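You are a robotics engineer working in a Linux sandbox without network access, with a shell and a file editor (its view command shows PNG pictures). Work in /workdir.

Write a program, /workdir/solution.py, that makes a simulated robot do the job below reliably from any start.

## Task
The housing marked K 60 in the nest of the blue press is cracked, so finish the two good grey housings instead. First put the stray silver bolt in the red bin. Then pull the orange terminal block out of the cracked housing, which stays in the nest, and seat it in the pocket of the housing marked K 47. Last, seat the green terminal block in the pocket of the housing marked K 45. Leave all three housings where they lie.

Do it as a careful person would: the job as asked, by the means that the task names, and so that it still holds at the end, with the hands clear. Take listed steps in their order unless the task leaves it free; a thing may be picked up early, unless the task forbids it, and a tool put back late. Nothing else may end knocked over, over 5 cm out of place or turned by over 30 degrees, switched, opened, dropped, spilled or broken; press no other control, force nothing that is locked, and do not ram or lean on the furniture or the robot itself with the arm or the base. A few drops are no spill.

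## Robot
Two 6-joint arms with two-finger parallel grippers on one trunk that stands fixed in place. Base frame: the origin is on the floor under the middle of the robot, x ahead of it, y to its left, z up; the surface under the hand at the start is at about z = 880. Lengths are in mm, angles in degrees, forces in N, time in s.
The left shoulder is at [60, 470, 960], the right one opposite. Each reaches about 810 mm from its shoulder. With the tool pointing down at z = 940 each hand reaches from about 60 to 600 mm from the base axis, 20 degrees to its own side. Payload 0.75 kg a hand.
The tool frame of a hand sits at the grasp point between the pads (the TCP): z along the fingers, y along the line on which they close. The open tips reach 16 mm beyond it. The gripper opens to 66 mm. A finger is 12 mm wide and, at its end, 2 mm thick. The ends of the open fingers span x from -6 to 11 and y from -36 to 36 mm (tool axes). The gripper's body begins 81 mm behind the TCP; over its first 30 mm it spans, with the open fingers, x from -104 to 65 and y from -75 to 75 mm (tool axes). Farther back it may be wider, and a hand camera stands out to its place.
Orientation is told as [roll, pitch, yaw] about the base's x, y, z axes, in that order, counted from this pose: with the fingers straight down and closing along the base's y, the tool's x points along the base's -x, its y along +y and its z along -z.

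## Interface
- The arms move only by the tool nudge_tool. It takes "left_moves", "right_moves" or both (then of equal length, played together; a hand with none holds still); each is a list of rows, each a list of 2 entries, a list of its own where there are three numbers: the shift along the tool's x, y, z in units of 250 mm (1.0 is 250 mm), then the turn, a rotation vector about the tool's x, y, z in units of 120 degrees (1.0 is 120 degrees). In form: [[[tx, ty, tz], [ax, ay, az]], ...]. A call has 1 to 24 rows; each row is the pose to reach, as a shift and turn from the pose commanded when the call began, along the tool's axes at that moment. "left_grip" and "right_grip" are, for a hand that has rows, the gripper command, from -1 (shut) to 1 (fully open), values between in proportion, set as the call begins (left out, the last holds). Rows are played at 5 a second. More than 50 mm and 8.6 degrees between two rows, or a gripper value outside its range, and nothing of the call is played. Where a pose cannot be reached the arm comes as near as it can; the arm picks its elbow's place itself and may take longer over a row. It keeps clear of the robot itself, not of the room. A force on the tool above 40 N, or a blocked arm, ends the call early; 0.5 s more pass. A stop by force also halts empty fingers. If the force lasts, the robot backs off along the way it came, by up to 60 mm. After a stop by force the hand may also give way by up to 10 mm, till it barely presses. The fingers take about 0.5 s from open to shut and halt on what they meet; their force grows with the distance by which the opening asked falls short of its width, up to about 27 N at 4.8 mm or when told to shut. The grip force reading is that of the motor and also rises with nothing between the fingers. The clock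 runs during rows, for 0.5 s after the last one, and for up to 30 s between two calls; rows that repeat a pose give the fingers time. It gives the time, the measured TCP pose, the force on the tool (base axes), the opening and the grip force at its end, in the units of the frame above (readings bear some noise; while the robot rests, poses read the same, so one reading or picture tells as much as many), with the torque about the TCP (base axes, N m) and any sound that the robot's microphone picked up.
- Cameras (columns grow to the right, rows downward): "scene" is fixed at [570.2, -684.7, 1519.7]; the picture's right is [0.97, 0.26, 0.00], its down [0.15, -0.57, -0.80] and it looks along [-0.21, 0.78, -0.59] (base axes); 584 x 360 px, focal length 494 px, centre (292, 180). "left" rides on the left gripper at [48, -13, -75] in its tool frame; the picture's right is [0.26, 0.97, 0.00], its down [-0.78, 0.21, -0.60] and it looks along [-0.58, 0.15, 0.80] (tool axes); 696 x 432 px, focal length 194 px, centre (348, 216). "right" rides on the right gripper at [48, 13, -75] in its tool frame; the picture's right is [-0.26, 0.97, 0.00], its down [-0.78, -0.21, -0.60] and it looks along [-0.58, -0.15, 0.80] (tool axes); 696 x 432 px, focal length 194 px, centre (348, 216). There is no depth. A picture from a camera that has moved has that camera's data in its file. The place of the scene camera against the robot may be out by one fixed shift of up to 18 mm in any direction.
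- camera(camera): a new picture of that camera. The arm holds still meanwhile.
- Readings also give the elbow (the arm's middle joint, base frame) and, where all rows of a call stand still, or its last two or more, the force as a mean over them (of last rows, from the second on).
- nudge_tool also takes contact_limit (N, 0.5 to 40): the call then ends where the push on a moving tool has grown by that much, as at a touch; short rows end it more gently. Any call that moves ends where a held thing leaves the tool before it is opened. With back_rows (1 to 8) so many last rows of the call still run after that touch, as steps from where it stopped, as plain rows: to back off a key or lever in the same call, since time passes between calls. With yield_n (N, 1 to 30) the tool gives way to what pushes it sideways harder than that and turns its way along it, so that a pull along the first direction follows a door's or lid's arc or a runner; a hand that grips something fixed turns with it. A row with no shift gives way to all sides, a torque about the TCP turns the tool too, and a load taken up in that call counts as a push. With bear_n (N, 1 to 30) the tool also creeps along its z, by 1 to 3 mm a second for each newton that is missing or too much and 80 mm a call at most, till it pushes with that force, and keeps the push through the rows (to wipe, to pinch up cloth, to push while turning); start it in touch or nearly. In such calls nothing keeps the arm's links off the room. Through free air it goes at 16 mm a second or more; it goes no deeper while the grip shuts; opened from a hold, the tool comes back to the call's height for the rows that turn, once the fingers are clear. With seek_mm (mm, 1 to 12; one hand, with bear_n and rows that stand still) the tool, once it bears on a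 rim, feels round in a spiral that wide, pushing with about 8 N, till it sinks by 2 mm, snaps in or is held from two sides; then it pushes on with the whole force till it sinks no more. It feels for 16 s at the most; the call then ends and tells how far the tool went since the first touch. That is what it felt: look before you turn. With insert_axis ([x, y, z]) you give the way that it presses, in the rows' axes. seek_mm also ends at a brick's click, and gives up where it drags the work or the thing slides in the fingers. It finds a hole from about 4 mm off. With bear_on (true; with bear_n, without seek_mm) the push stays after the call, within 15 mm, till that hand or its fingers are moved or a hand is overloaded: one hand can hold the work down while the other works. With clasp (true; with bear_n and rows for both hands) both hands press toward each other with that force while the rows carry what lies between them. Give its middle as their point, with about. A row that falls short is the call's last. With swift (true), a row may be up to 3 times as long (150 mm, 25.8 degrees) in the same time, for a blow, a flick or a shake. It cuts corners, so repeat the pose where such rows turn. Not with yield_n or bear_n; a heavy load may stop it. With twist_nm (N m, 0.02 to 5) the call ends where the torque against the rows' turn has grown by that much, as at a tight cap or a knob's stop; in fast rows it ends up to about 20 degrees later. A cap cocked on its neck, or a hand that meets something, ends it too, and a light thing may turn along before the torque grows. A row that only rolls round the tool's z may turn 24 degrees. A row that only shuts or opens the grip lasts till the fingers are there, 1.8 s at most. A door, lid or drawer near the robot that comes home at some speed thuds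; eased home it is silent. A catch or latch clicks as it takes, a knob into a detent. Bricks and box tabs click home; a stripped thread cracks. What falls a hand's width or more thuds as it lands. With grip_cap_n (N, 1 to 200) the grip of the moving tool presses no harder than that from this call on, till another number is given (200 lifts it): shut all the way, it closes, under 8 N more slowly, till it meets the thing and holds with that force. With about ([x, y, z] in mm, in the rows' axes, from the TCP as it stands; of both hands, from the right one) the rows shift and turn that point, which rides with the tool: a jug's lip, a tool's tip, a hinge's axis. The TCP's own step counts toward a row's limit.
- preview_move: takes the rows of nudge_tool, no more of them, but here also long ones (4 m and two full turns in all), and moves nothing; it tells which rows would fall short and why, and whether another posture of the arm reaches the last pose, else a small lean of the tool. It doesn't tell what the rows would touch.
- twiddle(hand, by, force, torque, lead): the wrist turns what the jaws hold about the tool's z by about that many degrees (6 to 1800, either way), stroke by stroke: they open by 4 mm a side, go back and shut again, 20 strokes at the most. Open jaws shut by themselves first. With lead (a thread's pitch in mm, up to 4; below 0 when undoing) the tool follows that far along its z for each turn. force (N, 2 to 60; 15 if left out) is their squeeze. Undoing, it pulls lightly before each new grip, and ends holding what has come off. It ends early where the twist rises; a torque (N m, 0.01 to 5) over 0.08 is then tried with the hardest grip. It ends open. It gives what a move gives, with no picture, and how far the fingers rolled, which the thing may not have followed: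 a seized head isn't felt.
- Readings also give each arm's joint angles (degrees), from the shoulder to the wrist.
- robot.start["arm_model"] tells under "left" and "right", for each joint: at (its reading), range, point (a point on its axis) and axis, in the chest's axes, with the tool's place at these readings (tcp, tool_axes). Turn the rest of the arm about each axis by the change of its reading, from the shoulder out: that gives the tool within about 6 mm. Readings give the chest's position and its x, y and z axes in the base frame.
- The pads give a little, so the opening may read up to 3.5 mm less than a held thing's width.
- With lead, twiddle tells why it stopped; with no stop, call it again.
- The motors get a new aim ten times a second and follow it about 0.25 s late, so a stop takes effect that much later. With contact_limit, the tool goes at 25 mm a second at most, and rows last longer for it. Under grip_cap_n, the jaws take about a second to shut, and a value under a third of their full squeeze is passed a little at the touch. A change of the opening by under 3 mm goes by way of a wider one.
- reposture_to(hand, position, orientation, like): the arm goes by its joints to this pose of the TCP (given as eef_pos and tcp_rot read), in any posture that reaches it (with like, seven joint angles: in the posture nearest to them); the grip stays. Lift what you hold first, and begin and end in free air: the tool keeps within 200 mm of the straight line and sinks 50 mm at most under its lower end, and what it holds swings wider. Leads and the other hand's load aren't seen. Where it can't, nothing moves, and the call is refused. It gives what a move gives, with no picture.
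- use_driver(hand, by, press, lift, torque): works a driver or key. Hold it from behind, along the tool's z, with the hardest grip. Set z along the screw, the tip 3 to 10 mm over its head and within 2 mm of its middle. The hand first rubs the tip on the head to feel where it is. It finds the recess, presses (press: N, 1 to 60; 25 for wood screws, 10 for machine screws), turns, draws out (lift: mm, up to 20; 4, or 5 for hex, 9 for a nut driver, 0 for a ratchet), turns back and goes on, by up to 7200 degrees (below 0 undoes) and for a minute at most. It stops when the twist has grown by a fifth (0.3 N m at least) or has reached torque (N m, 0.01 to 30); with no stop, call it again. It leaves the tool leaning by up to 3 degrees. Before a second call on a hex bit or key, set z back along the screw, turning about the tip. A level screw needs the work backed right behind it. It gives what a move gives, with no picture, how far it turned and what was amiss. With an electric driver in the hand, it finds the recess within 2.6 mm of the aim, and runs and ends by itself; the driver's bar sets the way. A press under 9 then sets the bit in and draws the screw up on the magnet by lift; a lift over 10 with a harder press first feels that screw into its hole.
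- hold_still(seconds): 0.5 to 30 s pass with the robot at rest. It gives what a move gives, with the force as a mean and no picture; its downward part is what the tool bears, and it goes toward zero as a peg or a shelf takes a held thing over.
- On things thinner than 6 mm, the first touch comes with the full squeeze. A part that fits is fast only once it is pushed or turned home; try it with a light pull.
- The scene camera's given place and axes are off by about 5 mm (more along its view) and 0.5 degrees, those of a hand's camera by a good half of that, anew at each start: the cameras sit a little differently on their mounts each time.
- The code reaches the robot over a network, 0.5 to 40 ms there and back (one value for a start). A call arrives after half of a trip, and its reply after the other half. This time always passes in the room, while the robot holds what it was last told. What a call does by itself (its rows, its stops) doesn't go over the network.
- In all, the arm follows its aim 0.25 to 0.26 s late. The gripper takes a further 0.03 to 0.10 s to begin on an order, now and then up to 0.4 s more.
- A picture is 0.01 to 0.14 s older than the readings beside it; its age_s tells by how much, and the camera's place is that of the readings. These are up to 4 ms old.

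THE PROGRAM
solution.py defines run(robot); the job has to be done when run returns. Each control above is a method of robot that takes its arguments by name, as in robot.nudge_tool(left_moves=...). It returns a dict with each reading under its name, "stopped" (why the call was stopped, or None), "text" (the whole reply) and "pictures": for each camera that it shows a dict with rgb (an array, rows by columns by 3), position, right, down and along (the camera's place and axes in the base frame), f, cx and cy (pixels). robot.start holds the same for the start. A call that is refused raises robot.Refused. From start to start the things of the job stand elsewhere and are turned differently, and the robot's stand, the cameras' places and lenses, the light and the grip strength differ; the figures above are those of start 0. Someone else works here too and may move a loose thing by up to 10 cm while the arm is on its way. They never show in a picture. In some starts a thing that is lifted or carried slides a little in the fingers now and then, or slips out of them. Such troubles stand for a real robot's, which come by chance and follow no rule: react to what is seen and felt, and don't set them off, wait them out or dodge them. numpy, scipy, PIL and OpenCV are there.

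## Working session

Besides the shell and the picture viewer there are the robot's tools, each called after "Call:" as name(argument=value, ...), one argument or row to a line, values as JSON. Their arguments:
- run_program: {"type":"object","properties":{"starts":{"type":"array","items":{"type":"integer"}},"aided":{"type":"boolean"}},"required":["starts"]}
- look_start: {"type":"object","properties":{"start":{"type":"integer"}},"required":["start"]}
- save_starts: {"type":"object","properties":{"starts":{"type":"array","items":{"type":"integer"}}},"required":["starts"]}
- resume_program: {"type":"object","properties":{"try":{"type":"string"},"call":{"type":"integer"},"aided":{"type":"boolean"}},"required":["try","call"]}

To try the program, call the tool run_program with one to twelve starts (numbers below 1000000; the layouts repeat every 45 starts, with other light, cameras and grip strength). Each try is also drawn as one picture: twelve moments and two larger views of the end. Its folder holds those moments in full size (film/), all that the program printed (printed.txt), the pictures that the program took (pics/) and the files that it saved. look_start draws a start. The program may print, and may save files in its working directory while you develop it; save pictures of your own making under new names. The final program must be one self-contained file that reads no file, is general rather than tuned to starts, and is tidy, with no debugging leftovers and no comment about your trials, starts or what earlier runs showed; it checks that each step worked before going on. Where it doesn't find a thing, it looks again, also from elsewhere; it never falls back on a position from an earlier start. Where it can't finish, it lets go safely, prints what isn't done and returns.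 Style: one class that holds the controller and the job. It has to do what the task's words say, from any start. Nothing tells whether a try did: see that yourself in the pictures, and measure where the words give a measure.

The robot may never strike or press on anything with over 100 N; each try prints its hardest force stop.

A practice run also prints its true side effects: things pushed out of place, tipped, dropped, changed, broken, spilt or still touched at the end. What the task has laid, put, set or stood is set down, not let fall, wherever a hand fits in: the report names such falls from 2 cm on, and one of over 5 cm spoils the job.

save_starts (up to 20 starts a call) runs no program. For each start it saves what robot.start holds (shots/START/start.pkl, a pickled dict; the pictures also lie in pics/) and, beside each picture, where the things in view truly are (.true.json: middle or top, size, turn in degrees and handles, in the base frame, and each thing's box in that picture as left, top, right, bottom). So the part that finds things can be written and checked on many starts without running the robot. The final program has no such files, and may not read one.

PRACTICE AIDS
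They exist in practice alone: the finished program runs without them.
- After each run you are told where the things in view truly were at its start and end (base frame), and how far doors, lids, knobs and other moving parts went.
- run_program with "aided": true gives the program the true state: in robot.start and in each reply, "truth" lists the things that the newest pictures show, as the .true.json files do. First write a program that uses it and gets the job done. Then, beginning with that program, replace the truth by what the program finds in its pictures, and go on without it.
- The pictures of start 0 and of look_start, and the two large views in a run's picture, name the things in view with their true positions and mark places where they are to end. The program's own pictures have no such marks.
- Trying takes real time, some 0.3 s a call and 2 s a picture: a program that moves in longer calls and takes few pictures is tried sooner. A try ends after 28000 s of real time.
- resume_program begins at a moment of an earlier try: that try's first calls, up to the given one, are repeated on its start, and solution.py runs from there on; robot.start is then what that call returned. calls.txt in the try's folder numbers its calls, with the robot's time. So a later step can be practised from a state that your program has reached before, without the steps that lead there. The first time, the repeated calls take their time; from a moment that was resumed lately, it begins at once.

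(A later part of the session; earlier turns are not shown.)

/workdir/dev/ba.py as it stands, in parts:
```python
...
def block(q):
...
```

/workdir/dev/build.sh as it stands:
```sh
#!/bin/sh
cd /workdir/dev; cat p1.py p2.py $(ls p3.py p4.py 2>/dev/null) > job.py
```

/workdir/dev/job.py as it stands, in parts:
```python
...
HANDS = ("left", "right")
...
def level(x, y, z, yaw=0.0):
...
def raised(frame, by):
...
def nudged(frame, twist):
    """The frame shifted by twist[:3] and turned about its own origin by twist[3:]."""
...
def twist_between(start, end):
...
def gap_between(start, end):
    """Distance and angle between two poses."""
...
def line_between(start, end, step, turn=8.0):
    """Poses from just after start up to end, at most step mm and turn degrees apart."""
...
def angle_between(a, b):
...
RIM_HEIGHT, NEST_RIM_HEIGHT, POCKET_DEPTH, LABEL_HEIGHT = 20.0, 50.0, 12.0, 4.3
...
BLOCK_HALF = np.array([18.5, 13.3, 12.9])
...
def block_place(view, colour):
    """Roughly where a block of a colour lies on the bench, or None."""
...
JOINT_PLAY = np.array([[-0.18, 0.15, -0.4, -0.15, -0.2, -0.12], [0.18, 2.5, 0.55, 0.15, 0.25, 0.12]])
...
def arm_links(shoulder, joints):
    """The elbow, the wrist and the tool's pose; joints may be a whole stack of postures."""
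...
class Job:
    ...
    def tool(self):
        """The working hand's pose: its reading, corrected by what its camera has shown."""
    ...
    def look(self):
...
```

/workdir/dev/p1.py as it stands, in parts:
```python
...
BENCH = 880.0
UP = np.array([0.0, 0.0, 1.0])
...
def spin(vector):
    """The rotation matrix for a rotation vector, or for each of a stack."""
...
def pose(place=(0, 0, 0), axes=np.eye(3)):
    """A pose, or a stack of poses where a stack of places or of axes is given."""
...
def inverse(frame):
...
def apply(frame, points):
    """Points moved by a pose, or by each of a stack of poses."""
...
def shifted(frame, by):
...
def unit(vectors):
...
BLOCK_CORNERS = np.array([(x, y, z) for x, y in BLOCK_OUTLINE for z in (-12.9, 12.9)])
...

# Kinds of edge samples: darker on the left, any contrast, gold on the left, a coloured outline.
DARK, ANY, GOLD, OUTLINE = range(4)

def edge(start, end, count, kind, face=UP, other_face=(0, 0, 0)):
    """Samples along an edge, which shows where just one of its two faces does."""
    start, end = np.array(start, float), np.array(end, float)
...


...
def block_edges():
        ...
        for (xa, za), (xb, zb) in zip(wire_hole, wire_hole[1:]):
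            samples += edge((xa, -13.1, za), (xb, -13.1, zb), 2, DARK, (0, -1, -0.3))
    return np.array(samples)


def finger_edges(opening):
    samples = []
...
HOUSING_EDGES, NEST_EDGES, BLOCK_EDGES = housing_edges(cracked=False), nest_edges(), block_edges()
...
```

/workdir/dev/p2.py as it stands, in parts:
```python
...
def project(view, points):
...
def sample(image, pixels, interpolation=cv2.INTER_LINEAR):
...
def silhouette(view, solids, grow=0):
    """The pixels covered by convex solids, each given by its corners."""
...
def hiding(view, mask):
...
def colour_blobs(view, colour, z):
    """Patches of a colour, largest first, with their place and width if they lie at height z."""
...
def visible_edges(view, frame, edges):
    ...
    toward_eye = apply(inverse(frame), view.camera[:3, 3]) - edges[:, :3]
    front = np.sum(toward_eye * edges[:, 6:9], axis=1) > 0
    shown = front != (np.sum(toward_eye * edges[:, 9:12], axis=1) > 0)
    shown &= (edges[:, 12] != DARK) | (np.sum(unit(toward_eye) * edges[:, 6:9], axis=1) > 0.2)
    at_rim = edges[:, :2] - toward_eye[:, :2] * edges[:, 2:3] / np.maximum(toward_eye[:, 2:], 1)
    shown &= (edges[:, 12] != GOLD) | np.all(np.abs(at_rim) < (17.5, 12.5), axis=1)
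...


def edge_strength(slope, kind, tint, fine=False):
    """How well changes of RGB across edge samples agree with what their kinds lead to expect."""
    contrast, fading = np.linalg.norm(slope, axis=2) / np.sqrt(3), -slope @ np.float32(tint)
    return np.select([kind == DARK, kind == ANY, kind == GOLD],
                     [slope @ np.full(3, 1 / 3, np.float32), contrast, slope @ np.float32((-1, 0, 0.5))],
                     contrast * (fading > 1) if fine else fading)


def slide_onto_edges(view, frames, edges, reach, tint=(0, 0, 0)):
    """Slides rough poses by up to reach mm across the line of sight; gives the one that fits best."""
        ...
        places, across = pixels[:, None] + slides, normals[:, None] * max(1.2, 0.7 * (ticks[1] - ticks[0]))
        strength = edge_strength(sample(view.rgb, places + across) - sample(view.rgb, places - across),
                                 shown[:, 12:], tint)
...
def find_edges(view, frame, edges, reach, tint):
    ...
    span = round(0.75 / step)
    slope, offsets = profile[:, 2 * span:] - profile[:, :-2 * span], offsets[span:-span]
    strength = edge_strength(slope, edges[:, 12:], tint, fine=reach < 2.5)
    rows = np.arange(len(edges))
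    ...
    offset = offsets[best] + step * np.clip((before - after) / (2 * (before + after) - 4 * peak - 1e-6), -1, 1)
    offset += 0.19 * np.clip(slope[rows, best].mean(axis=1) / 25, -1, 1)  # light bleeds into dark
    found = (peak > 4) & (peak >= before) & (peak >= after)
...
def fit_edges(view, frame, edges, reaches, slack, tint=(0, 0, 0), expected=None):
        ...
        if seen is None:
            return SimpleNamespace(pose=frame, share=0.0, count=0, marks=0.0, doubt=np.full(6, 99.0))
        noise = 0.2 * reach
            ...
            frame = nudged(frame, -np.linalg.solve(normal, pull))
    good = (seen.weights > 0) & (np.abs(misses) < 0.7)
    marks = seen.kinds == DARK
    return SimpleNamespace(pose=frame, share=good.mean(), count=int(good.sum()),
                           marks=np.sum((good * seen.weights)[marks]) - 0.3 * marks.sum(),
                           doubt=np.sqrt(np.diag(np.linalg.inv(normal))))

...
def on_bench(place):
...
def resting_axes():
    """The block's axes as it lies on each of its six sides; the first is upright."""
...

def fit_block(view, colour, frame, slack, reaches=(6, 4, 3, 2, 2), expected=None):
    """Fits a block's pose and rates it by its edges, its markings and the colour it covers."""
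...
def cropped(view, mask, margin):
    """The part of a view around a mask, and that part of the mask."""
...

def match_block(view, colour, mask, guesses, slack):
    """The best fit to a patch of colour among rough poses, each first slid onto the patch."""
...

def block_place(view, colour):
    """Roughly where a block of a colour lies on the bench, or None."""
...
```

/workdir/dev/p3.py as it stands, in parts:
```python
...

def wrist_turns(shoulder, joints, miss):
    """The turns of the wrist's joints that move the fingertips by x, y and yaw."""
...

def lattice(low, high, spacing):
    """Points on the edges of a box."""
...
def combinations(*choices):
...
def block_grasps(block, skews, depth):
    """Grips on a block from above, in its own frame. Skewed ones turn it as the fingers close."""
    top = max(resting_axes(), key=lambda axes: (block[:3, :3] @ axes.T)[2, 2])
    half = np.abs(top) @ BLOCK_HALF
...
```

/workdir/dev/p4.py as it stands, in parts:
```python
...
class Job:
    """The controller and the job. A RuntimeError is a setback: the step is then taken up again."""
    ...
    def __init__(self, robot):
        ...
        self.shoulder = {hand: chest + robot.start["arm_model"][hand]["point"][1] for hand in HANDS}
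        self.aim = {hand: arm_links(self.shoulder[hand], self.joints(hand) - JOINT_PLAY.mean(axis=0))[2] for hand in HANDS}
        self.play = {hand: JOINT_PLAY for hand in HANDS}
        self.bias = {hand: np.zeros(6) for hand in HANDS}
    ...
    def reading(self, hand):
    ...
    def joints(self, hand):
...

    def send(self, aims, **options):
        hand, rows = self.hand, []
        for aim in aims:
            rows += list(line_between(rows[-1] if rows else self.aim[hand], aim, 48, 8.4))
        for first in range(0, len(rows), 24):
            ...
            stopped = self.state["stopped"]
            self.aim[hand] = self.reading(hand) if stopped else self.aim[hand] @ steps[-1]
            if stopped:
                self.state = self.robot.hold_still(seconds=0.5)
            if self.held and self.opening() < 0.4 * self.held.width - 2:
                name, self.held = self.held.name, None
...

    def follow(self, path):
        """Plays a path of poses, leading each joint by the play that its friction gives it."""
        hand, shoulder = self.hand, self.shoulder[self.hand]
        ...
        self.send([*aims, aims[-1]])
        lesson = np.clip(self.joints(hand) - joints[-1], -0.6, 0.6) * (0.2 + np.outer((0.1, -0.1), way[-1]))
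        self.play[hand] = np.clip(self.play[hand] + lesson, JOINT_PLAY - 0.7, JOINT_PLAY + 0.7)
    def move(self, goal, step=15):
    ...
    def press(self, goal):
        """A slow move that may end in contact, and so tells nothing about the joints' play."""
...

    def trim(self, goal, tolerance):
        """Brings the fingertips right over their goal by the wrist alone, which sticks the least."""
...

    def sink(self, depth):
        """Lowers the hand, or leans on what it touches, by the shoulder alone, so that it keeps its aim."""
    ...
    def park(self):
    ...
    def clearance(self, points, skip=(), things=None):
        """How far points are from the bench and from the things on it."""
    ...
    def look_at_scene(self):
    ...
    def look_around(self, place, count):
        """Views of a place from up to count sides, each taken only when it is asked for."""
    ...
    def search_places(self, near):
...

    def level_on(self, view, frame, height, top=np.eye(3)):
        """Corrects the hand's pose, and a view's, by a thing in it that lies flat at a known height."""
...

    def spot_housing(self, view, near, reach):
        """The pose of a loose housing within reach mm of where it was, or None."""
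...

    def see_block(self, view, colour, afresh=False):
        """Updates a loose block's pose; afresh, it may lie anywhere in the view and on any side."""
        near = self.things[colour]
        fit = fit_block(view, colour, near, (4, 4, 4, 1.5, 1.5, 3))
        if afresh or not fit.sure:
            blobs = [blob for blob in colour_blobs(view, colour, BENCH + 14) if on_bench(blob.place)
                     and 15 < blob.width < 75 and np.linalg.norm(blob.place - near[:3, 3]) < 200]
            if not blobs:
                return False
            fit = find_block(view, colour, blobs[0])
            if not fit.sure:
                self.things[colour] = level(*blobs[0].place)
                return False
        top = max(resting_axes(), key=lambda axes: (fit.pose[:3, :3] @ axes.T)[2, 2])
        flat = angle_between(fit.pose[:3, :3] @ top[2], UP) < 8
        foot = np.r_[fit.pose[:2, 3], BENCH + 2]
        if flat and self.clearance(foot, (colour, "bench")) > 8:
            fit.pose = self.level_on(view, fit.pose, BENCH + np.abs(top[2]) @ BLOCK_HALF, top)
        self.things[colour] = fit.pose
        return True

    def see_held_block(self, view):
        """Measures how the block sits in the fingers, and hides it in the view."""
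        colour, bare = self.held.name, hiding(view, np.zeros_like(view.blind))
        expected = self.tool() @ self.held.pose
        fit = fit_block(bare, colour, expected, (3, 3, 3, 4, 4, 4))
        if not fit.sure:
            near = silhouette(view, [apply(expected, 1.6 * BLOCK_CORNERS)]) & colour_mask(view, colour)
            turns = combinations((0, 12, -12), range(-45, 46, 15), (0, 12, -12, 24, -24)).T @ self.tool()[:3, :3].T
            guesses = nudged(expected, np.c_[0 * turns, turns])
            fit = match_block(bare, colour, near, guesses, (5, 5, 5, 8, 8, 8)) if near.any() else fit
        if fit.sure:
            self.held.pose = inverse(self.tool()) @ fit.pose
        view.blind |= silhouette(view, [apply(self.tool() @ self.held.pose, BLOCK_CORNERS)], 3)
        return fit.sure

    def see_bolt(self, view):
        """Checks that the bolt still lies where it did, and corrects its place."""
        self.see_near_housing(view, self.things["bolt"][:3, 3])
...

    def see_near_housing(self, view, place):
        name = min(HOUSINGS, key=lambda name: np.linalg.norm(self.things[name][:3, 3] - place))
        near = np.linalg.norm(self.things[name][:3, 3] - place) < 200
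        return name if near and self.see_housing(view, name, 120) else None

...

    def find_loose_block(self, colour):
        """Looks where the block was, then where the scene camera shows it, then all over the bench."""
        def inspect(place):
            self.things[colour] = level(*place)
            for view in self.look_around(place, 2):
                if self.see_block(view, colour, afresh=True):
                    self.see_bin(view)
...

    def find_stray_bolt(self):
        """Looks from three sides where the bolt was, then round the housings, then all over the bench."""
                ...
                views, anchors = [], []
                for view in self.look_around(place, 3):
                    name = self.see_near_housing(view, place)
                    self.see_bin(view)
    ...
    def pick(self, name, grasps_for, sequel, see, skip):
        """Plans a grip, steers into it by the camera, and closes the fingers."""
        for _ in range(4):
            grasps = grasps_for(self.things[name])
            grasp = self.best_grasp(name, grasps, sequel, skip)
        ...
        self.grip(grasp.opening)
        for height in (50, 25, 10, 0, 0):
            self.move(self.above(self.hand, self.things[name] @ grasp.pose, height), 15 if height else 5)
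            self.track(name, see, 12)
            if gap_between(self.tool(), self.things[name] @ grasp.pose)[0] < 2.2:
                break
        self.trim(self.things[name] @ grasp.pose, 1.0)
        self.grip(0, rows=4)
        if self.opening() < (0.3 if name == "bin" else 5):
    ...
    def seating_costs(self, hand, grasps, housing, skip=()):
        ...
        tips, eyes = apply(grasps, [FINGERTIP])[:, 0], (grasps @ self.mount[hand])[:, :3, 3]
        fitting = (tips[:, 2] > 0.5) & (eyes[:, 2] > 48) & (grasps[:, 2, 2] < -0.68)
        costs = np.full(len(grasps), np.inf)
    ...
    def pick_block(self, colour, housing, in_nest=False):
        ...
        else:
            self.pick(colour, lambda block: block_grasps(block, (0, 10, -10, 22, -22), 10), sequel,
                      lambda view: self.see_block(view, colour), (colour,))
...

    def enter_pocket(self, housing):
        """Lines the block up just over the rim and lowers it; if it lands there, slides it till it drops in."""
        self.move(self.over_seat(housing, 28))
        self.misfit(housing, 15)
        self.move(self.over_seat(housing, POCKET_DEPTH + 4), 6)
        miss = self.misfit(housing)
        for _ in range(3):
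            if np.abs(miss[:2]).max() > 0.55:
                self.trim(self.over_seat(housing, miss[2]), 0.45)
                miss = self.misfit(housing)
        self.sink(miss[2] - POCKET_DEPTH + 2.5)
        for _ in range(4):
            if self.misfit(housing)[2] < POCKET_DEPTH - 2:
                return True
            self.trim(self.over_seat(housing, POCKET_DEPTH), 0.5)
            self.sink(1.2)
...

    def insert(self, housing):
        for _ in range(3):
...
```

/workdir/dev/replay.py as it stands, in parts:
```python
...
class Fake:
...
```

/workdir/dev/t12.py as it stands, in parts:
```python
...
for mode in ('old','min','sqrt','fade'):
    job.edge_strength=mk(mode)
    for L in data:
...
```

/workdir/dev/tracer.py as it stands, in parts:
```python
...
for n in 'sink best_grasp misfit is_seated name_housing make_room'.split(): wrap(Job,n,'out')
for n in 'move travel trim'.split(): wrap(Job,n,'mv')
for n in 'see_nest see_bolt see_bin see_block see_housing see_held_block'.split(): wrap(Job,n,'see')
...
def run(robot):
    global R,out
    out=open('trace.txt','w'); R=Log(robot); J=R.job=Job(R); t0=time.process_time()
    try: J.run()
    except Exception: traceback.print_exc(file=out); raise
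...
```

```bash
cd /workdir/dev; sed -n 165,175p ../runs/014_start8/calls.txt | cut -c1-150; python - <<'E'
s=open('p3.py').read()
a=s.index('def wrist_turns'); b=s.index('def lattice')
s=s[:a]+s[b:]
open('p3.py','w').write(s)

s=open('p1.py').read()
s=s.replace('''# Kinds of edge samples: darker on the left, any contrast, gold on the left, a coloured outline.
DARK, ANY, GOLD, OUTLINE = range(4)''','''# Kinds of edge samples: darker on the left, any contrast, gold on the left, and the edges of a
# coloured solid, which are part of its outline where one of their faces shows, else creases.
DARK, ANY, GOLD, OUTLINE, CREASE = range(5)''')
s=s.replace('"""Samples along an edge, which shows where just one of its two faces does."""','"""Samples along an edge, each with its direction, the normals of its faces and its kind."""')
s=s.replace('''            samples += edge((xa, -13.1, za), (xb, -13.1, zb), 2, DARK, (0, -1, -0.3))
''','''            samples += edge((xa, -13.1, za), (xb, -13.1, zb), 2, DARK, (0, -1, -0.3))
        contact = [(x - 2.25, -10.5, -top), (x + 2.25, -10.5, -top), (x + 2.25, 10.5, -top), (x - 2.25, 10.5, -top)]
        for a, b, count in zip(contact, contact[1:] + contact[:1], (1, 5, 1, 5)):
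            samples += edge(a, b, count, DARK, -UP)
''')
open('p1.py','w').write(s)

s=open('p2.py').read()
s=s.replace('''    front = np.sum(toward_eye * edges[:, 6:9], axis=1) > 0
    shown = front != (np.sum(toward_eye * edges[:, 9:12], axis=1) > 0)
    shown &= (edges[:, 12] != DARK) | (np.sum(unit(toward_eye) * edges[:, 6:9], axis=1) > 0.2)
''','''    facing, other_facing = (np.sum(unit(toward_eye) * edges[:, k:k + 3], axis=1) for k in (6, 9))
    front, crease = facing > 0, np.minimum(facing, other_facing) > 0.2
    edges = np.c_[edges[:, :12], np.where(crease, CREASE, edges[:, 12])]
    shown = np.where(edges[:, 12] == DARK, facing > 0.2, crease | (front != (other_facing > 0)))
''')
s=s.replace('''np.select([kind == DARK, kind == ANY, kind == GOLD],
                     [slope @ np.full(3, 1 / 3, np.float32), contrast, slope @ np.float32((-1, 0, 0.5))],
                     contrast * (fading > 1) if fine else fading)''','''np.select([kind == DARK, kind == GOLD, kind == OUTLINE],
                     [slope @ np.full(3, 1 / 3, np.float32), slope @ np.float32((-1, 0, 0.5)),
                      np.minimum(contrast, fading) if fine else fading], contrast)''')
s=s.replace('''    good = (seen.weights > 0) & (np.abs(misses) < 0.7)
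    marks = seen.kinds == DARK
    return SimpleNamespace(pose=frame, share=good.mean(), count=int(good.sum()),
                           marks=np.sum((good * seen.weights)[marks]) - 0.3 * marks.sum(),
                           doubt=np.sqrt(np.diag(np.linalg.inv(normal))))''','''    marks, telling = seen.kinds == DARK, seen.kinds != CREASE
    good = (seen.weights > 0) & (np.abs(misses) < 0.7) & telling
    return SimpleNamespace(pose=frame, share=good.sum() / max(1, telling.sum()), count=int(good.sum()),
                           marks=np.sum((good * seen.weights)[marks]) - 0.3 * marks.sum())''')
s=s.replace(", marks=0.0, doubt=np.full(6, 99.0))",", marks=0.0)")
a=s.index('def match_block'); b=s.index('def block_place')
s=s[:a]+'''def match_block(view, colour, mask, guesses, slack, count):
    """The best fit to a patch of colour among the count rough poses that best match its outline."""
    view, mask = cropped(view, mask, 45)
    ways = spin(np.outer(np.arange(0, 360, 15), UP))[:, :2, 0]
    reach = (np.argwhere(mask)[:, ::-1] @ ways.T).max(axis=0) + 0.3
    for _ in range(3):
        local = apply(inverse(view.camera), guesses[:, :3, 3])
        drawn = (project(view, apply(guesses, BLOCK_CORNERS)) @ ways.T).max(axis=1)
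        slide = np.c_[(reach - drawn) @ ways * 2 / len(ways), np.zeros(len(guesses))] * local[:, 2:] / view.f
        farther = np.clip(drawn.mean(axis=1, keepdims=True) / reach.mean() - 1, -0.06, 0.06)
        guesses = shifted(guesses, (slide + farther * local) @ view.camera[:3, :3].T)
    likeliest = guesses[np.argsort(np.abs(reach - drawn).mean(axis=1))[:count]]
    fits = sorted((fit_block(view, colour, guess, slack) for guess in likeliest), key=lambda fit: -fit.score)
    return max(fits[:1] + [fit_block(view, colour, fit.pose, slack) for fit in fits[:3]], key=lambda fit: fit.score)


def find_block(view, colour, blob):
    """The best fit of a block to a patch of its colour: flat on any of its sides, or else aslant."""
    flat = spin(np.outer(np.arange(0, 360, 15), UP))[:, None] @ resting_axes()
    fit = match_block(view, colour, blob.mask, pose(blob.place, flat.reshape(-1, 3, 3)), (10, 10, 10, 3, 3, 20), 40)
    if not (fit.sure and fit.share > 0.7 and fit.marks > 8):
        aslant = pose(blob.place, Rotation.random(5000, random_state=0).as_matrix())
        fit = max(fit, match_block(view, colour, blob.mask, aslant, [15] * 6, 100), key=lambda fit: fit.score)
    return fit


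'''+s[b:]
open('p2.py','w').write(s)
E
sh build.sh; cat > t11.py <<'E'
from replay import *
import time
ims=[]
for i in [129,153]+cams('014_start8',173)[:14]:
    J=at('014_start8',i); v=J.look(); b=colour_blobs(v,'green',BENCH+14)[0]; t=time.time(); f=find_block(v,'green',b)
    print(i,f.pose[:3,3],f.pose[:3,2],'%.2f %.2f %.1f t%.1f'%(f.share,f.cover,f.marks,time.time()-t)); x,y=np.maximum(b.pixel,50)
    ims.append(draw(v,[(f.pose,BLOCK_EDGES,(0,0,255))],(x-40,y-40,x+40,y+40),4,i)[:318,:318])
save(ims[:12],4)
E
python t11.py
```

```text
165 221.3 s nudge_tool
166 222.8 s nudge_tool
167 222.9 s camera
168 226.5 s nudge_tool
169 227.5 s hold_still
170 229.0 s nudge_tool
171 233.2 s nudge_tool
172 234.5 s nudge_tool
173 234.6 s camera
174 238.8 s nudge_tool
175 238.8 s camera
129 [524.83 157.78 893.78] [ 0.01 -0.01  1.  ] 0.77 0.86 24.2 t0.3
153 [523.23 197.   886.95] [-0.14  0.05  0.99] 0.74 0.87 23.3 t0.3
173 [378.53 168.24 909.52] [-0.29 -0.39 -0.88] 0.85 0.95 31.6 t1.1
175 [378.64 168.24 910.51] [-0.28 -0.39 -0.88] 0.76 0.96 4.4 t1.1
177 [379.24 168.42 909.19] [-0.28 -0.38 -0.88] 0.88 0.94 31.6 t0.9
179 [379.16 167.41 910.47] [-0.29 -0.39 -0.87] 0.88 0.95 26.9 t0.9
181 [379.31 168.13 908.49] [-0.28 -0.39 -0.88] 0.88 0.96 30.6 t0.9
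183 [379.9  168.71 908.92] [-0.92  0.36  0.17] 0.71 0.93 0.0 t0.9
185 [378.4  166.82 909.58] [-0.28 -0.4  -0.87] 0.86 0.95 31.1 t0.9
187 [379.19 168.54 909.42] [-0.28 -0.38 -0.88] 0.86 0.96 31.6 t0.9
189 [378.95 167.45 915.04] [-0.92  0.39  0.11] 0.71 0.94 0.0 t1.0
191 [378.6  166.49 909.65] [-0.28 -0.4  -0.87] 0.93 0.94 28.4 t0.9
193 [379.37 168.15 908.81] [-0.28 -0.39 -0.88] 0.84 0.95 32.6 t1.0
195 [379.25 167.27 914.82] [-0.92  0.38  0.11] 0.67 0.95 0.0 t1.0
197 [381.88 161.02 915.97] [-0.25 -0.38 -0.89] 0.49 0.94 -8.6 t1.0
199 [378.85 168.99 908.84] [-0.29 -0.39 -0.88] 0.83 0.96 30.6 t0.9
```

View /workdir/view/a.png

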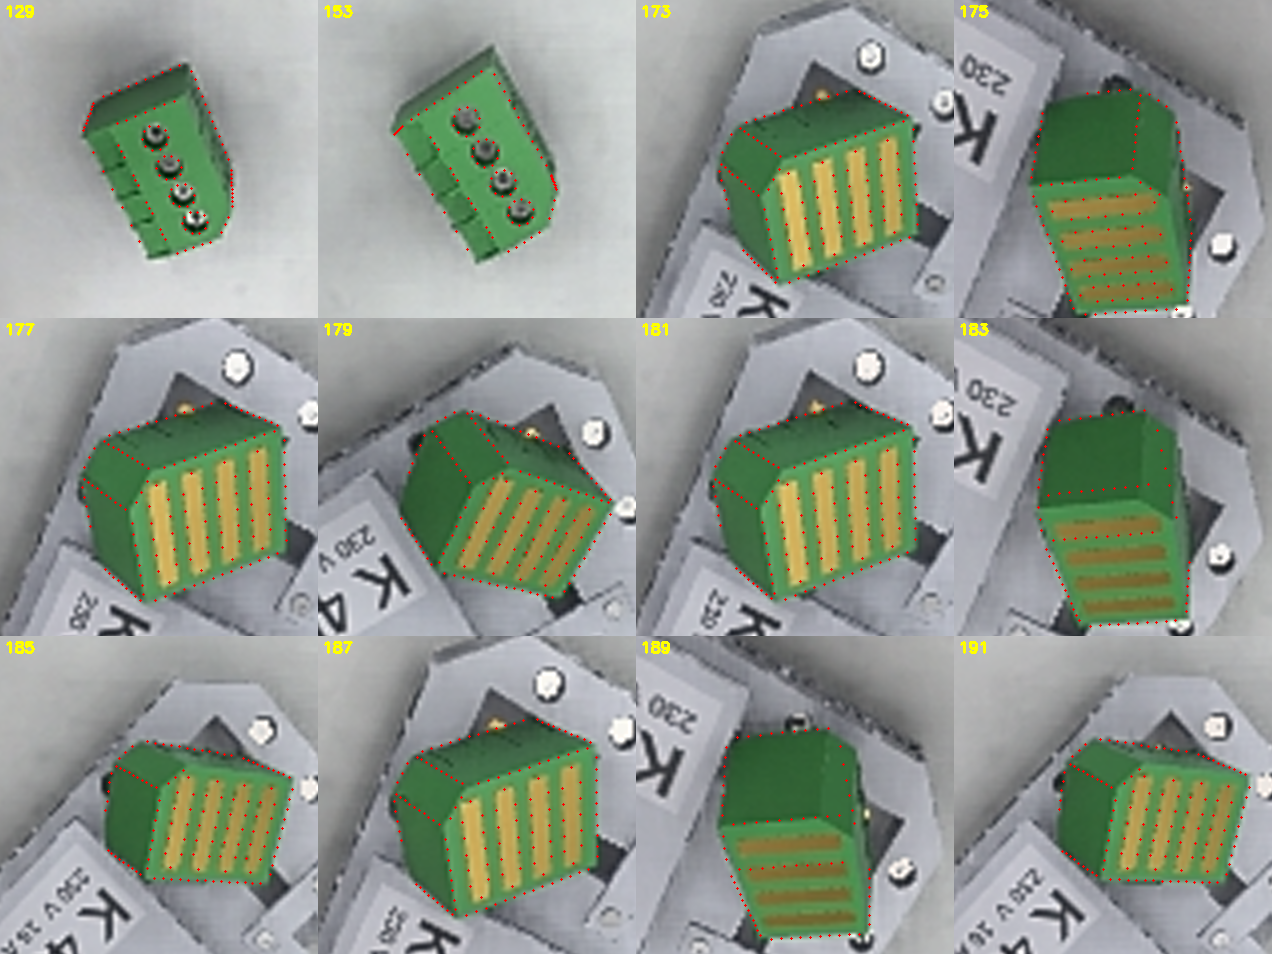

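```bash
cd /workdir/dev; python - <<'E'
s=open('p1.py').read()
s=s.replace('''# Kinds of edge samples: darker on the left, any contrast, gold on the left, and the edges of a
# coloured solid, which are part of its outline where one of their faces shows, else creases.
DARK, ANY, GOLD, OUTLINE, CREASE = range(5)''','''# Kinds of edge samples: darker on the left, any contrast, gold on grey, gold on a colour, and the
# edges of a coloured solid, which are its outline where one of their faces shows, else creases.
DARK, ANY, GOLD, CONTACT, OUTLINE, CREASE = range(6)''')
s=s.replace("samples += edge(a, b, count, DARK, -UP)","samples += edge(a, b, count, CONTACT, -UP)")
open('p1.py','w').write(s)
s=open('p2.py').read()
a=s.index('def edge_strength'); b=s.index('def slide_onto_edges')
s=s[:a]+'''def edge_strength(left, right, kind, tint, fine=False):
    """How well the RGB on both sides of edge samples agrees with what their kinds lead to expect."""
    slope, tint, grey = right - left, np.float32(tint), np.full(3, 1 / 3, np.float32)
    contrast = np.sqrt(np.square(slope) @ grey)
    fading = 130 * (left @ tint / (left @ grey + 40) - right @ tint / (right @ grey + 40))
    return np.select([kind == DARK, kind == GOLD, kind == CONTACT, kind == OUTLINE],
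                     [slope @ grey, slope @ np.float32((-1, 0, 0.5)), slope @ (np.float32((0.6, 0.7, -0.7)) - tint),
                      np.minimum(contrast, fading) if fine else fading], contrast)


'''+s[b:]
s=s.replace("edge_strength(sample(view.rgb, places + across) - sample(view.rgb, places - across),","edge_strength(sample(view.rgb, places - across), sample(view.rgb, places + across),")
s=s.replace('''    slope, offsets = profile[:, 2 * span:] - profile[:, :-2 * span], offsets[span:-span]
    strength = edge_strength(slope, edges[:, 12:], tint, fine=reach < 2.5)''','''    left, right, offsets = profile[:, :-2 * span], profile[:, 2 * span:], offsets[span:-span]
    strength = edge_strength(left, right, edges[:, 12:], tint, fine=reach < 2.5)''')
s=s.replace("np.clip(slope[rows, best].mean(axis=1)","np.clip((right - left)[rows, best].mean(axis=1)")
s=s.replace("np.where(edges[:, 12] == DARK, facing","np.where(np.isin(edges[:, 12], (DARK, CONTACT)), facing")
s=s.replace("marks, telling = seen.kinds == DARK,","marks, telling = np.isin(seen.kinds, (DARK, CONTACT)),")
open('p2.py','w').write(s)
E
sh build.sh; python t11.py; sed -i "s/^for mode in.*/for mode in 'n':/; s/job.edge_strength=mk(mode)/pass/" t12.py; python t12.py
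```

```text
129 [525.28 157.55 892.75] [ 0.01 -0.01  1.  ] 0.81 0.87 24.3 t0.4
153 [522.93 197.79 885.49] [-0.09 -0.04  1.  ] 0.81 0.88 25.6 t0.3
173 [378.75 168.17 908.75] [-0.28 -0.38 -0.88] 0.86 0.96 30.6 t1.3
175 [378.71 168.32 909.65] [-0.28 -0.39 -0.88] 0.86 0.96 28.6 t1.3
177 [379.46 168.34 908.4 ] [-0.28 -0.38 -0.88] 0.85 0.97 28.6 t1.3
179 [379.45 167.5  909.41] [-0.28 -0.39 -0.88] 0.88 0.95 30.6 t1.2
181 [379.43 168.16 908.12] [-0.28 -0.38 -0.88] 0.87 0.96 30.6 t1.1
183 [379.45 168.16 910.1 ] [-0.28 -0.4  -0.87] 0.77 0.95 27.6 t1.2
185 [378.38 166.81 908.8 ] [-0.28 -0.4  -0.87] 0.86 0.96 30.6 t1.1
187 [379.45 168.47 908.54] [-0.28 -0.38 -0.88] 0.89 0.96 30.6 t1.2
189 [379.34 168.26 909.84] [-0.29 -0.39 -0.87] 0.72 0.93 31.7 t1.1
191 [378.6  166.46 909.18] [-0.29 -0.4  -0.87] 0.89 0.94 32.6 t1.1
193 [379.52 168.17 907.98] [-0.28 -0.38 -0.88] 0.82 0.95 28.6 t1.1
195 [379.45 168.11 909.86] [-0.28 -0.39 -0.88] 0.83 0.95 29.6 t1.1
197 [381.94 161.11 915.78] [-0.26 -0.37 -0.89] 0.72 0.95 22.6 t1.2
199 [378.93 168.96 908.11] [-0.29 -0.38 -0.88] 0.82 0.96 30.6 t1.0
n orange 6 mean [ 0.87  0.33 -1.15 -0.51  0.72  0.03] sd [0.51 0.15 0.7  0.25 0.48 0.25] share 0.67
n orange 24 mean [-0.12 -0.55  0.11  1.07 -0.36 -0.49] sd [0.36 0.15 0.27 0.3  0.79 0.34] share 0.68
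n orange 22 mean [-0.29 -0.42  0.3   0.97 -0.57  0.12] sd [0.28 0.33 0.25 0.81 0.48 0.11] share 0.82
n green 24 mean [-0.11 -0.    0.59  0.14  0.49 -0.  ] sd [0.51 0.13 0.21 0.32 1.41 0.11] share 0.86
n green 22 mean [ 0.22  0.11 -0.19 -0.34  0.29 -0.13] sd [0.25 0.11 0.31 0.27 0.5  0.16] share 0.74
```

```bash
cd /workdir/dev; cat > t11.py <<'E'
from replay import *
ims=[]
J=at('014_start8',153); v=J.look(); b=colour_blobs(v,'green',BENCH+14)[0]; f=find_block(v,'green',b); x,y=b.pixel.astype(int); print(b.pixel)
ims.append(draw(v,[(f.pose,BLOCK_EDGES,(0,0,255))],(x-25,y-33,x+25,y+33),10,153))
J=at('014_start8',89); v=J.look(); v.blind[:]=0; f=fit_block(v,'orange',J.tool()@J.held.pose,(3,3,3,4,4,4))
ims.append(draw(v,[(f.pose,BLOCK_EDGES,(255,255,0))],(305,115,388,225),6,89))
cv2.imwrite('../view/a.png',np.hstack(ims))
E
python t11.py
```

```text
[340.   143.03]
```

View /workdir/view/a.png

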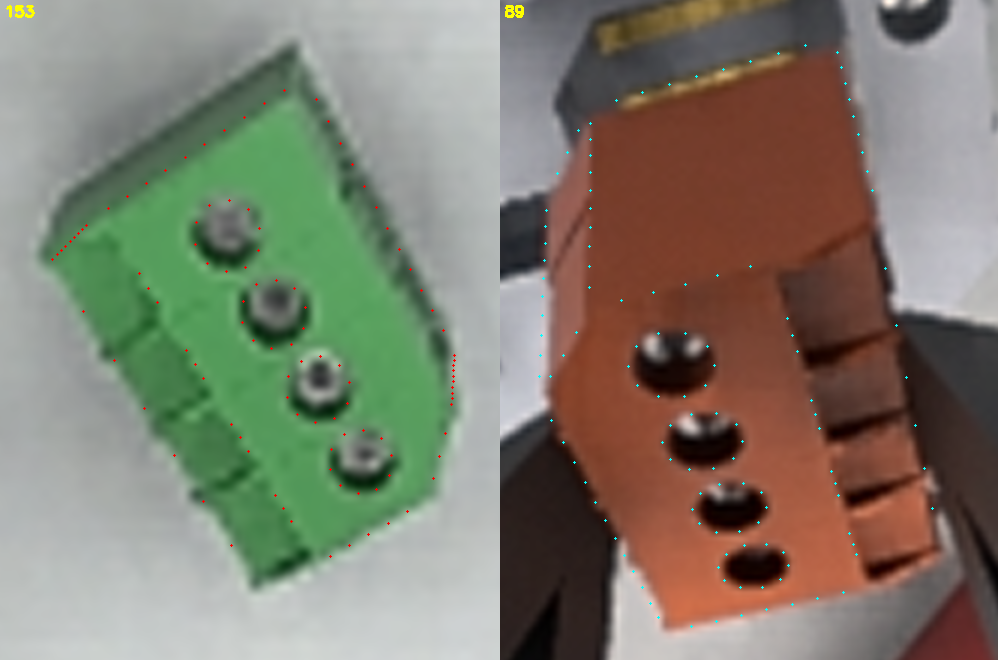

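```bash
cd /workdir/dev; python - <<'E'
s=open('p4.py').read()
a=s.index('    def trim('); b=s.index('    def sink(')
s=s[:a]+s[b:]
s=s.replace('''        for height in (50, 25, 10, 0, 0):''','''        for height in (50, 25, 10, 0, 0, 0):''').replace('''[0] < 2.2:
                break
        self.trim(self.things[name] @ grasp.pose, 1.0)
''','''[0] < 1.6:
                break
''')
a=s.index('    def enter_pocket('); b=s.index('    def insert(')
s=s[:a]+'''    def enter_pocket(self, housing):
        """Lines the block up just over the rim and lowers it; if it lands there, slides it till it drops in."""
        self.move(self.over_seat(housing, 26))
        self.misfit(housing, 15)
        for _ in range(4):
            self.move(self.over_seat(housing, POCKET_DEPTH + 4), 6)
            if np.abs(self.misfit(housing)[:2]).max() < 0.8:
                break
        for depth in (3.5, 3.5, 5):
            self.press(self.over_seat(housing, POCKET_DEPTH - depth))
            if self.misfit(housing)[2] < POCKET_DEPTH - 2.5:
                return True
        return False

'''+s[b:]
s=s.replace('''        for _ in range(4):
            self.sink(3)''','''        for _ in range(3):
            self.sink(3)''')
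s=s.replace("(tips[:, 2] > 0.5)","(tips[:, 2] > -1)").replace("(0, 10, -10, 22, -22), 10)","(0, 10, -10, 22, -22), 9)")
s=s.replace('''aim, 48, 8.4))''','''aim, 30 if self.held else 48, 8.4))''')
a=s.index('    def level_on('); b=s.index('    def spot_housing(')
s=s[:a]+'''    def level_on(self, view, frame, height, top=np.eye(3), trust=1.0):
        """Corrects the hand's pose, and a view's, by a thing in it that lies flat at a known height."""
        tool, upward = self.tool(), frame[:3, :3] @ top[2]
        turned = nudged(tool, np.r_[0, 0, 0, unit(np.cross(upward, UP)) * trust * angle_between(upward, UP)])
        change = turned @ inverse(tool)
        change = raised(change, trust * (height - (change @ frame)[2, 3]))
        self.bias[self.hand] = twist_between(self.reading(self.hand), change @ tool)
        view.camera = change @ view.camera
        return change @ frame

'''+s[b:]
a=s.index('    def see_block('); b=s.index('    def see_bolt(')
s=s[:a]+'''    def see_block(self, view, colour, afresh=False):
        """Updates a loose block's pose; afresh, it may lie anywhere in the view and on any side."""
        near = self.things[colour]
        self.see_near_housing(view, near[:3, 3], 110)
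        fit = fit_block(view, colour, near, (4, 4, 4, 1.5, 1.5, 3))
        if afresh or not fit.sure:
            blobs = [blob for blob in colour_blobs(view, colour, BENCH + 14) if on_bench(blob.place)
                     and 15 < blob.width < 75 and np.linalg.norm(blob.place - near[:3, 3]) < 200]
            if not blobs:
                return False
            fit = find_block(view, colour, blobs[0])
            if not fit.sure or (afresh and fit.marks < 6):
                self.things[colour] = fit.pose if fit.sure else level(*blobs[0].place)
                return False
        top = upper_side(fit.pose)
        flat = angle_between(fit.pose[:3, :3] @ top[2], UP) < 8
        if flat and self.clearance(np.r_[fit.pose[:2, 3], BENCH + 2], (colour, "bench")) > 8:
            fit.pose = self.level_on(view, fit.pose, BENCH + np.abs(top[2]) @ BLOCK_HALF, top, trust=0.5)
        self.things[colour] = fit.pose
        return True

    def see_held_block(self, view):
        """Measures how the block sits in the fingers, and hides it in the view."""
        colour, bare = self.held.name, hiding(view, np.zeros_like(view.blind))
        expected = self.tool() @ self.held.pose
        fit = fit_block(bare, colour, expected, (3, 3, 3, 4, 4, 4))
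        near = silhouette(view, [apply(expected, 1.6 * BLOCK_CORNERS)])
        if not fit.sure and (blobs := colour_blobs(hiding(view, ~near), colour, expected[2, 3])):
            turns = combinations(range(-24, 25, 8), range(-60, 61, 8), range(-24, 25, 8)).T @ self.tool()[:3, :3].T
            fit = match_block(bare, colour, blobs[0].mask, nudged(expected, np.c_[0 * turns, turns]), [8] * 6, 40)
        if fit.sure:
            slid = np.any(np.greater(gap_between(expected, fit.pose), (2, 3)))
            frame = fit.pose if slid else nudged(expected, twist_between(expected, fit.pose) / 2)
            self.held.pose = inverse(self.tool()) @ frame
        view.blind |= silhouette(view, [apply(self.tool() @ self.held.pose, BLOCK_CORNERS)], 3)
        return fit.sure

'''+s[b:]
s=s.replace('''    def see_near_housing(self, view, place):''','''    def see_near_housing(self, view, place, radius=200):''').replace("- place) < 200\n        return name","- place) < radius\n        return name")
s=s.replace('''            for view in self.look_around(place, 2):
                if self.see_block(''','''            for view in self.look_around(place, 3):
                if self.see_block(''')
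open('p4.py','w').write(s)
s=open('p3.py').read()
s=s.replace("top = max(resting_axes(), key=lambda axes: (block[:3, :3] @ axes.T)[2, 2])","top = upper_side(block)")
open('p3.py','w').write(s)
s=open('p2.py').read()
s=s.replace('''def fit_block(''','''def upper_side(block):
    return max(resting_axes(), key=lambda axes: (block[:3, :3] @ axes.T)[2, 2])


def fit_block(''')
open('p2.py','w').write(s)
s=open('tracer.py').read()
s=s.replace("'move travel trim'","'move travel'")
s=s.replace('''    out=open('trace.txt','w'); R=Log(robot); J=R.job=Job(R); t0=time.process_time()
''','''    out=open('trace.txt','w'); R=Log(robot); t0=time.process_time()
    if robot.start.get('time_s',1)>0:
        import replay
        run,i,*done=open('/workdir/dev/resume.txt').read().split(); J=R.job=replay.at(run,int(i)); R.start=J.robot.start; R.log=[('start',{},R.start),('state',{},J.state)]; J.robot=R
        for n in done: setattr(Job,n,lambda s:True) if n!='orange' else setattr(Job,'seat',(lambda f:lambda s,c,h:c=='orange' or f(s,c,h))(Job.seat))
    else: J=R.job=Job(R)
''')
open('tracer.py','w').write(s)
E
sh build.sh; echo "014_start8 173 survey bin_bolt pull_orange orange" > resume.txt
```

```text
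(no output)
```

Call:
resume_program(
  try="014_start8",
  call=173,
)

```text
start 8: the program ran to its end; ended at 566 s after 248 calls; force stops 0; side effects: none; picture: runs/016_start8/film.png
truly, at the start (base frame, mm): bolt middle [424.0, -210.0, 899.0], turned -118.0 degrees; red reject bin middle [355.0, -64.0, 920.0], turned 144.0 degrees; terminal block middle [658.0, -78.0, 931.0], turned -90.0 degrees; K 47 pocket top [418.0, -259.0, 888.0], turned -90.0 degrees; terminal block middle [524.0, 159.0, 893.0], turned 9.0 degrees; K 45 pocket top [375.0, 171.0, 888.0], turned -55.0 degrees; switch housing middle [397.0, 160.0, 892.0], turned -55.0 degrees; switch housing middle [430.0, -281.0, 892.0], turned -90.0 degrees; press lever middle [679.0, -82.0, 1196.0], turned to -0.0 degrees (shut 0.0, open 70.0); press ram middle [684.0, -127.0, 1074.0], slid to -0.0 (shut -1.0, open 52.0)
truly, at the end (base frame, mm): bolt middle [356.0, -63.0, 892.0], turned -128.0 degrees; red reject bin middle [355.0, -64.0, 920.0], turned 144.0 degrees; terminal block middle [416.0, -260.0, 901.0], turned -89.0 degrees; K 47 pocket top [415.0, -260.0, 888.0], turned -89.0 degrees; terminal block middle [597.0, 258.0, 893.0], turned 69.0 degrees; K 45 pocket top [373.0, 171.0, 888.0], turned -55.0 degrees; switch housing middle [427.0, -282.0, 892.0], turned -89.0 degrees; test fixture clamp middle [638.0, -563.0, 1064.0], turned to 0.0 degrees (shut 90.0, open 0.0); test fixture tilting table middle [693.0, -537.0, 1010.0], turned to 0.0 degrees (shut 0.0, open 65.0); switch housing middle [396.0, 160.0, 892.0], turned -55.0 degrees
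truly, parts that move: press lever turns from 0 (shut) to 70 (open) degrees: -0 at the start, -0 to -0 on the way, -0 at the end; press ram slides from -1 (shut) to 52 (open) mm: -0 at the start, -0 to -0 on the way, -0 at the end; test fixture clamp turns from 90 (shut) to 0 (open) degrees: 0 at the start, 0 to 0 on the way, 0 at the end; test fixture tilting table turns from 0 (shut) to 65 (open) degrees: 0 at the start, 0 to 0 on the way, 0 at the end; marking die slides from 0 (shut) to 11 (open) mm: -0 at the start, -0 to -0 on the way, -0 at the end
Setback: green: slipped out of the fingers
Setback: green: the fingers closed on nothing
Setback: green: the fingers closed on nothing
Setback: green: the fingers closed on nothing
Setback: green: the fingers closed on nothing
Setback: green: the fingers closed on nothing
Setback: green: the fingers closed on nothing
Setback: green: the fingers closed on nothing
Setback: green: the fingers closed on nothing
Setback: green: the fingers closed on nothing
Setback: green: the fingers closed on nothing
Setback: green: the fingers closed on nothing
Not done: seating the green block in K 45
```

```bash
cd /workdir; cat > dev/tr <<'E'
#!/bin/sh
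# tr RUN FROMCALL TOCALL
awk -v a=$2 -v b=$3 '$1>=a && $1<=b' /workdir/runs/$1/trace.txt | grep -v "see_bin\|see_housing True\|,bin)\|${4:-zzzz}" | sed 's/  */ /g' | cut -c1-170
E
chmod +x dev/tr; dev/tr 016_start8 0 45
```

```text
 1 > seat green K 45 t=234
 1 > find_loose_block green t=234
 2 travel <377 171 1011.0 y135 t180> err [0.58 0.82 7.42] q [-45 28 65 3 89 0] bias [-0.58 -4.29 0.25]
 3 find_block -> {pose=<378 170 910.2 y-108 t152> share=0.89 count=99 marks=31.60 cover=0.96 score=2.37 sure=True}
 3 see_block True <378 170 910.2 y-108 t152> [0.87 97 30]
 3 > pick green (green) t=236
 3 best_grasp green (green) -> {hand=left pose=<13 0 -17.4 y180 t40> opening=40.60 cost=15.15}
 4 travel <381 154 1011.2 y66 t165> err [ 1.59 -0.29 6.1 ] q [-49 41 46 11 108 66] bias [ 0.84 -3.64 0.56]
 5 see_block True <378 169 911.6 y-107 t151> [0.86 95 27]
 5 best_grasp green (green) -> {hand=left pose=<12 0 -18.2 y180 t35> opening=40.60 cost=14.87}
 7 move <383 162 982.8 y67 t168> 15 err [ 0.38 -0.31 8.55] q [-46 38 54 6 100 66] bias [-0.84 -3.77 0.85]
 8 see_block True <378 170 910.1 y-107 t151> [0.79 88 28]
 9 move <381 166 956.2 y66 t167> 15 err [1.59 0.4 6.17] q [-46 39 59 6 96 67] bias [-0.14 -3.67 0.67]
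 10 see_block True <378 171 910.4 y-108 t151> [0.77 85 22]
 11 move <381 167 941.4 y65 t166> 15 err [-0.18 -1.06 4.32] q [-46 41 60 6 95 67] bias [-0.38 -3.43 0.79]
 12 see_block True <378 171 910.8 y-108 t152> [0.74 82 22]
 13 move <380 167 931.9 y65 t167> 5 err [ 1.4 -0.75 6.3 ] q [-46 40 63 7 91 66] bias [-0.7 -3.51 0.57]
 14 see_block True <378 171 910.7 y-109 t152> [0.74 85 18]
 15 move <380 167 931.9 y65 t167> 5 err [-0.13 0.15 1.14] q [-47 40 64 7 91 67] bias [-0.59 -3.36 0.6 ]
 16 see_block True <378 171 911.4 y-109 t151> [0.68 78 18]
 19 see_held_block True [ -1.09 0.47 21.47 -57.51 1.79 170.12] [0.63 73 16]
 19 > set_down [ 60.2 470. 960.1] t=253
 20 !! nudge_tool ['stopped in row 15 (left hand): the held thing left the tool; the commanded pose is now the measured one']
 21 XX travel green: slipped out of the fingers
 22 > seat green K 45 t=260
 22 > find_loose_block green t=260
 23 travel <500 192 1011.0 y150 t180> err [-3.9 -0.1 8.52] q [-34 47 33 3 101 -3] bias [-0.78 -3.31 0.53]
 25 find_block -> {pose=<612 277 860.7 y-102 t8> share=0.68 count=27 marks=4.00 cover=0.83 score=1.58 sure=True}
 25 see_block False <612 277 860.7 y-102 t8> [0.74 25 0]
 26 travel <496 191 1011.0 y60 t180> err [-2.5 0.5 0.32] q [-34 47 35 3 99 87] bias [-0.78 -3.31 0.53]
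 27 find_block -> {pose=<602 263 861.3 y2 t60> share=0.80 count=16 marks=0.00 cover=0.68 score=1.48 sure=False}
 27 see_block False <589 254 894.0 y0 t0> [0.40 14 3]
 29 travel <499 196 1011.0 y-120 t180> err [-3.1 0.4 4.22] q [-33 47 35 3 100 -93] bias [-0.78 -3.31 0.53]
 30 find_block -> {pose=<595 269 890.2 y76 t89> share=0.68 count=94 marks=22.65 cover=0.89 score=1.95 sure=True}
 30 see_block True <596 268 891.8 y76 t89> [0.62 86 19]
 30 > pick green (green) t=278
 30 best_grasp green (green) -> {hand=left pose=<-4 -21 9.6 y107 t135> opening=58.33 cost=3.43}
 31 travel <553 261 992.5 y-172 t130> err [-3.7 1.38 9.51] q [-35 26 85 56 44 -75] bias [ 0.75 -3.91 0.08]
 32 find_block -> {pose=<595 264 899.1 y77 t91> share=0.81 count=113 marks=33.52 cover=0.94 score=2.32 sure=True}
 32 see_block True <594 263 895.9 y77 t91> [0.76 106 29]
 32 best_grasp green (green) -> {hand=left pose=<-4 -21 9.6 y107 t135> opening=58.33 cost=3.06}
 34 move <568 259 966.5 y-171 t129> 15 err [-3.54 2.71 10.73] q [-35 30 85 61 41 -82] bias [-1.87 -4.01 0.77]
 35 see_block True <593 263 894.6 y77 t90> [0.72 100 30]
 36 move <583 262 940.2 y-171 t130> 15 err [-1.11 1.82 11.51] q [-33 34 84 64 39 -85] bias [-3.15 -4.02 1.07]
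 37 see_block True <593 263 894.0 y76 t90> [0.81 113 28]
 38 move <583 262 924.7 y-172 t130> 15 err [ 0.31 0.76 11.22] q [-33 35 84 66 37 -87] bias [-3.85 -4. 1.04]
 39 see_block True <593 263 893.6 y76 t90> [0.86 99 23]
 40 move <583 262 914.3 y-172 t130> 5 err [ 0.28 -0.8 13.18] q [-33 36 85 69 37 -91] bias [-4.19 -3.96 1.18]
 41 see_block True <593 263 893.6 y76 t90> [0.68 78 14]
 42 move <583 262 914.3 y-171 t130> 5 err [ 0.33 -0.18 11.73] q [-33 36 85 69 36 -91] bias [-4.49 -3.95 1.33]
 43 see_block True <593 263 893.4 y76 t90> [0.71 82 21]
 44 move <583 262 914.1 y-172 t130> 5 err [ 1.29 -0.65 11.64] q [-33 36 85 69 36 -90] bias [-4.62 -3.92 1.4 ]
 45 see_block True <593 263 893.4 y76 t90> [0.71 82 18]
```

```bash
cd /workdir/dev; python - <<'E'
s=open('p4.py').read()
s=s.replace('''        self.aim = {hand: arm_links(self.shoulder[hand], self.joints(hand) - JOINT_PLAY.mean(axis=0))[2] for hand in HANDS}
''','''        self.aim, self.aim_known = {}, {}
        for hand in HANDS:
            self.guess_aim(hand)
''')
s=s.replace('''    def send(self, aims''','''    def guess_aim(self, hand):
        """The robot does not tell the pose it was last told; the next free move puts this guess right."""
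        self.aim[hand] = arm_links(self.shoulder[hand], self.joints(hand) - JOINT_PLAY.mean(axis=0))[2]
        self.aim_known[hand] = False

    def send(self, aims''')
s=s.replace('''            self.aim[hand] = self.reading(hand) if stopped else self.aim[hand] @ steps[-1]
            if stopped:
                self.state = self.robot.hold_still(seconds=0.5)
''','''            self.aim[hand] = self.aim[hand] @ steps[-1]
            if stopped:
                self.state = self.robot.hold_still(seconds=1.0)
                self.guess_aim(hand)
''')
s=s.replace('''    def follow(self, path):
        """Plays a path of poses, leading each joint by the play that its friction gives it."""''','''    def follow(self, path, free=True):
        """Plays a path of poses, leading each joint by its play, which it learns from free moves."""''')
a=s.index("        lesson = np.clip("); b=s.index("    def sink(")
s=s[:a]+'''        miss = self.joints(hand) - joints[-1]
        if free and self.aim_known[hand]:
            lesson = np.clip(miss, -0.8, 0.8) * (0.2 + np.outer((0.1, -0.1), way[-1]))
            self.play[hand] = np.clip(self.play[hand] + lesson, JOINT_PLAY - 1.2, JOINT_PLAY + 1.2)
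        elif free:
            self.aim[hand] = arm_links(shoulder, joints[-1] - lag[-1] + miss)[2]
            self.aim_known[hand] = True

    def move(self, goal, step=15):
        self.follow(line_between(self.tool(), goal, step))

    def press(self, goal):
        """A slow move that may end in contact."""
        self.follow(line_between(self.tool(), goal, 4), free=False)

'''+s[b:]
a=s.index("    def find_loose_block("); b=s.index("    def find_stray_bolt(")
s=s[:a]+'''    def inspect_block(self, colour, place, leads=2):
        """Looks at a place from up to three sides, and goes after the block if it shows off to one side."""
        self.things[colour] = level(*place)
        for view in self.look_around(place, 3):
            seen = self.see_block(view, colour, afresh=True)
            shown = np.r_[self.things[colour][:2, 3], BENCH + 15]
            self.see_bin(view)
            if leads and np.linalg.norm(shown - place) > 55:
                return self.inspect_block(colour, shown, leads - 1)
            if seen:
                return True
        return False

    def find_loose_block(self, colour):
        """Looks where the block was, then where the scene camera shows it, then all over the bench."""
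        last = self.things[colour][:3, 3]
        if self.inspect_block(colour, last):
            return
        self.park()
        shown = block_place(self.look_at_scene(), colour)
        places = ([] if shown is None else [shown]) + self.search_places(last)
        if not any(self.inspect_block(colour, place) for place in places):
            raise RuntimeError(f"the {colour} block is not to be seen")

'''+s[b:]
open('p4.py','w').write(s)
s=open('tracer.py').read()
s=s.replace("J.robot=R\n","J.robot=R; np.set_printoptions(precision=1)\n        if not hasattr(J,'aim_known'): J.aim_known=dict.fromkeys(HANDS,False)\n")
open('tracer.py','w').write(s)
E
sh build.sh; cat ../solution.py
```

```text
import sys; sys.path.insert(0,'/workdir/dev')
from tracer import run
```

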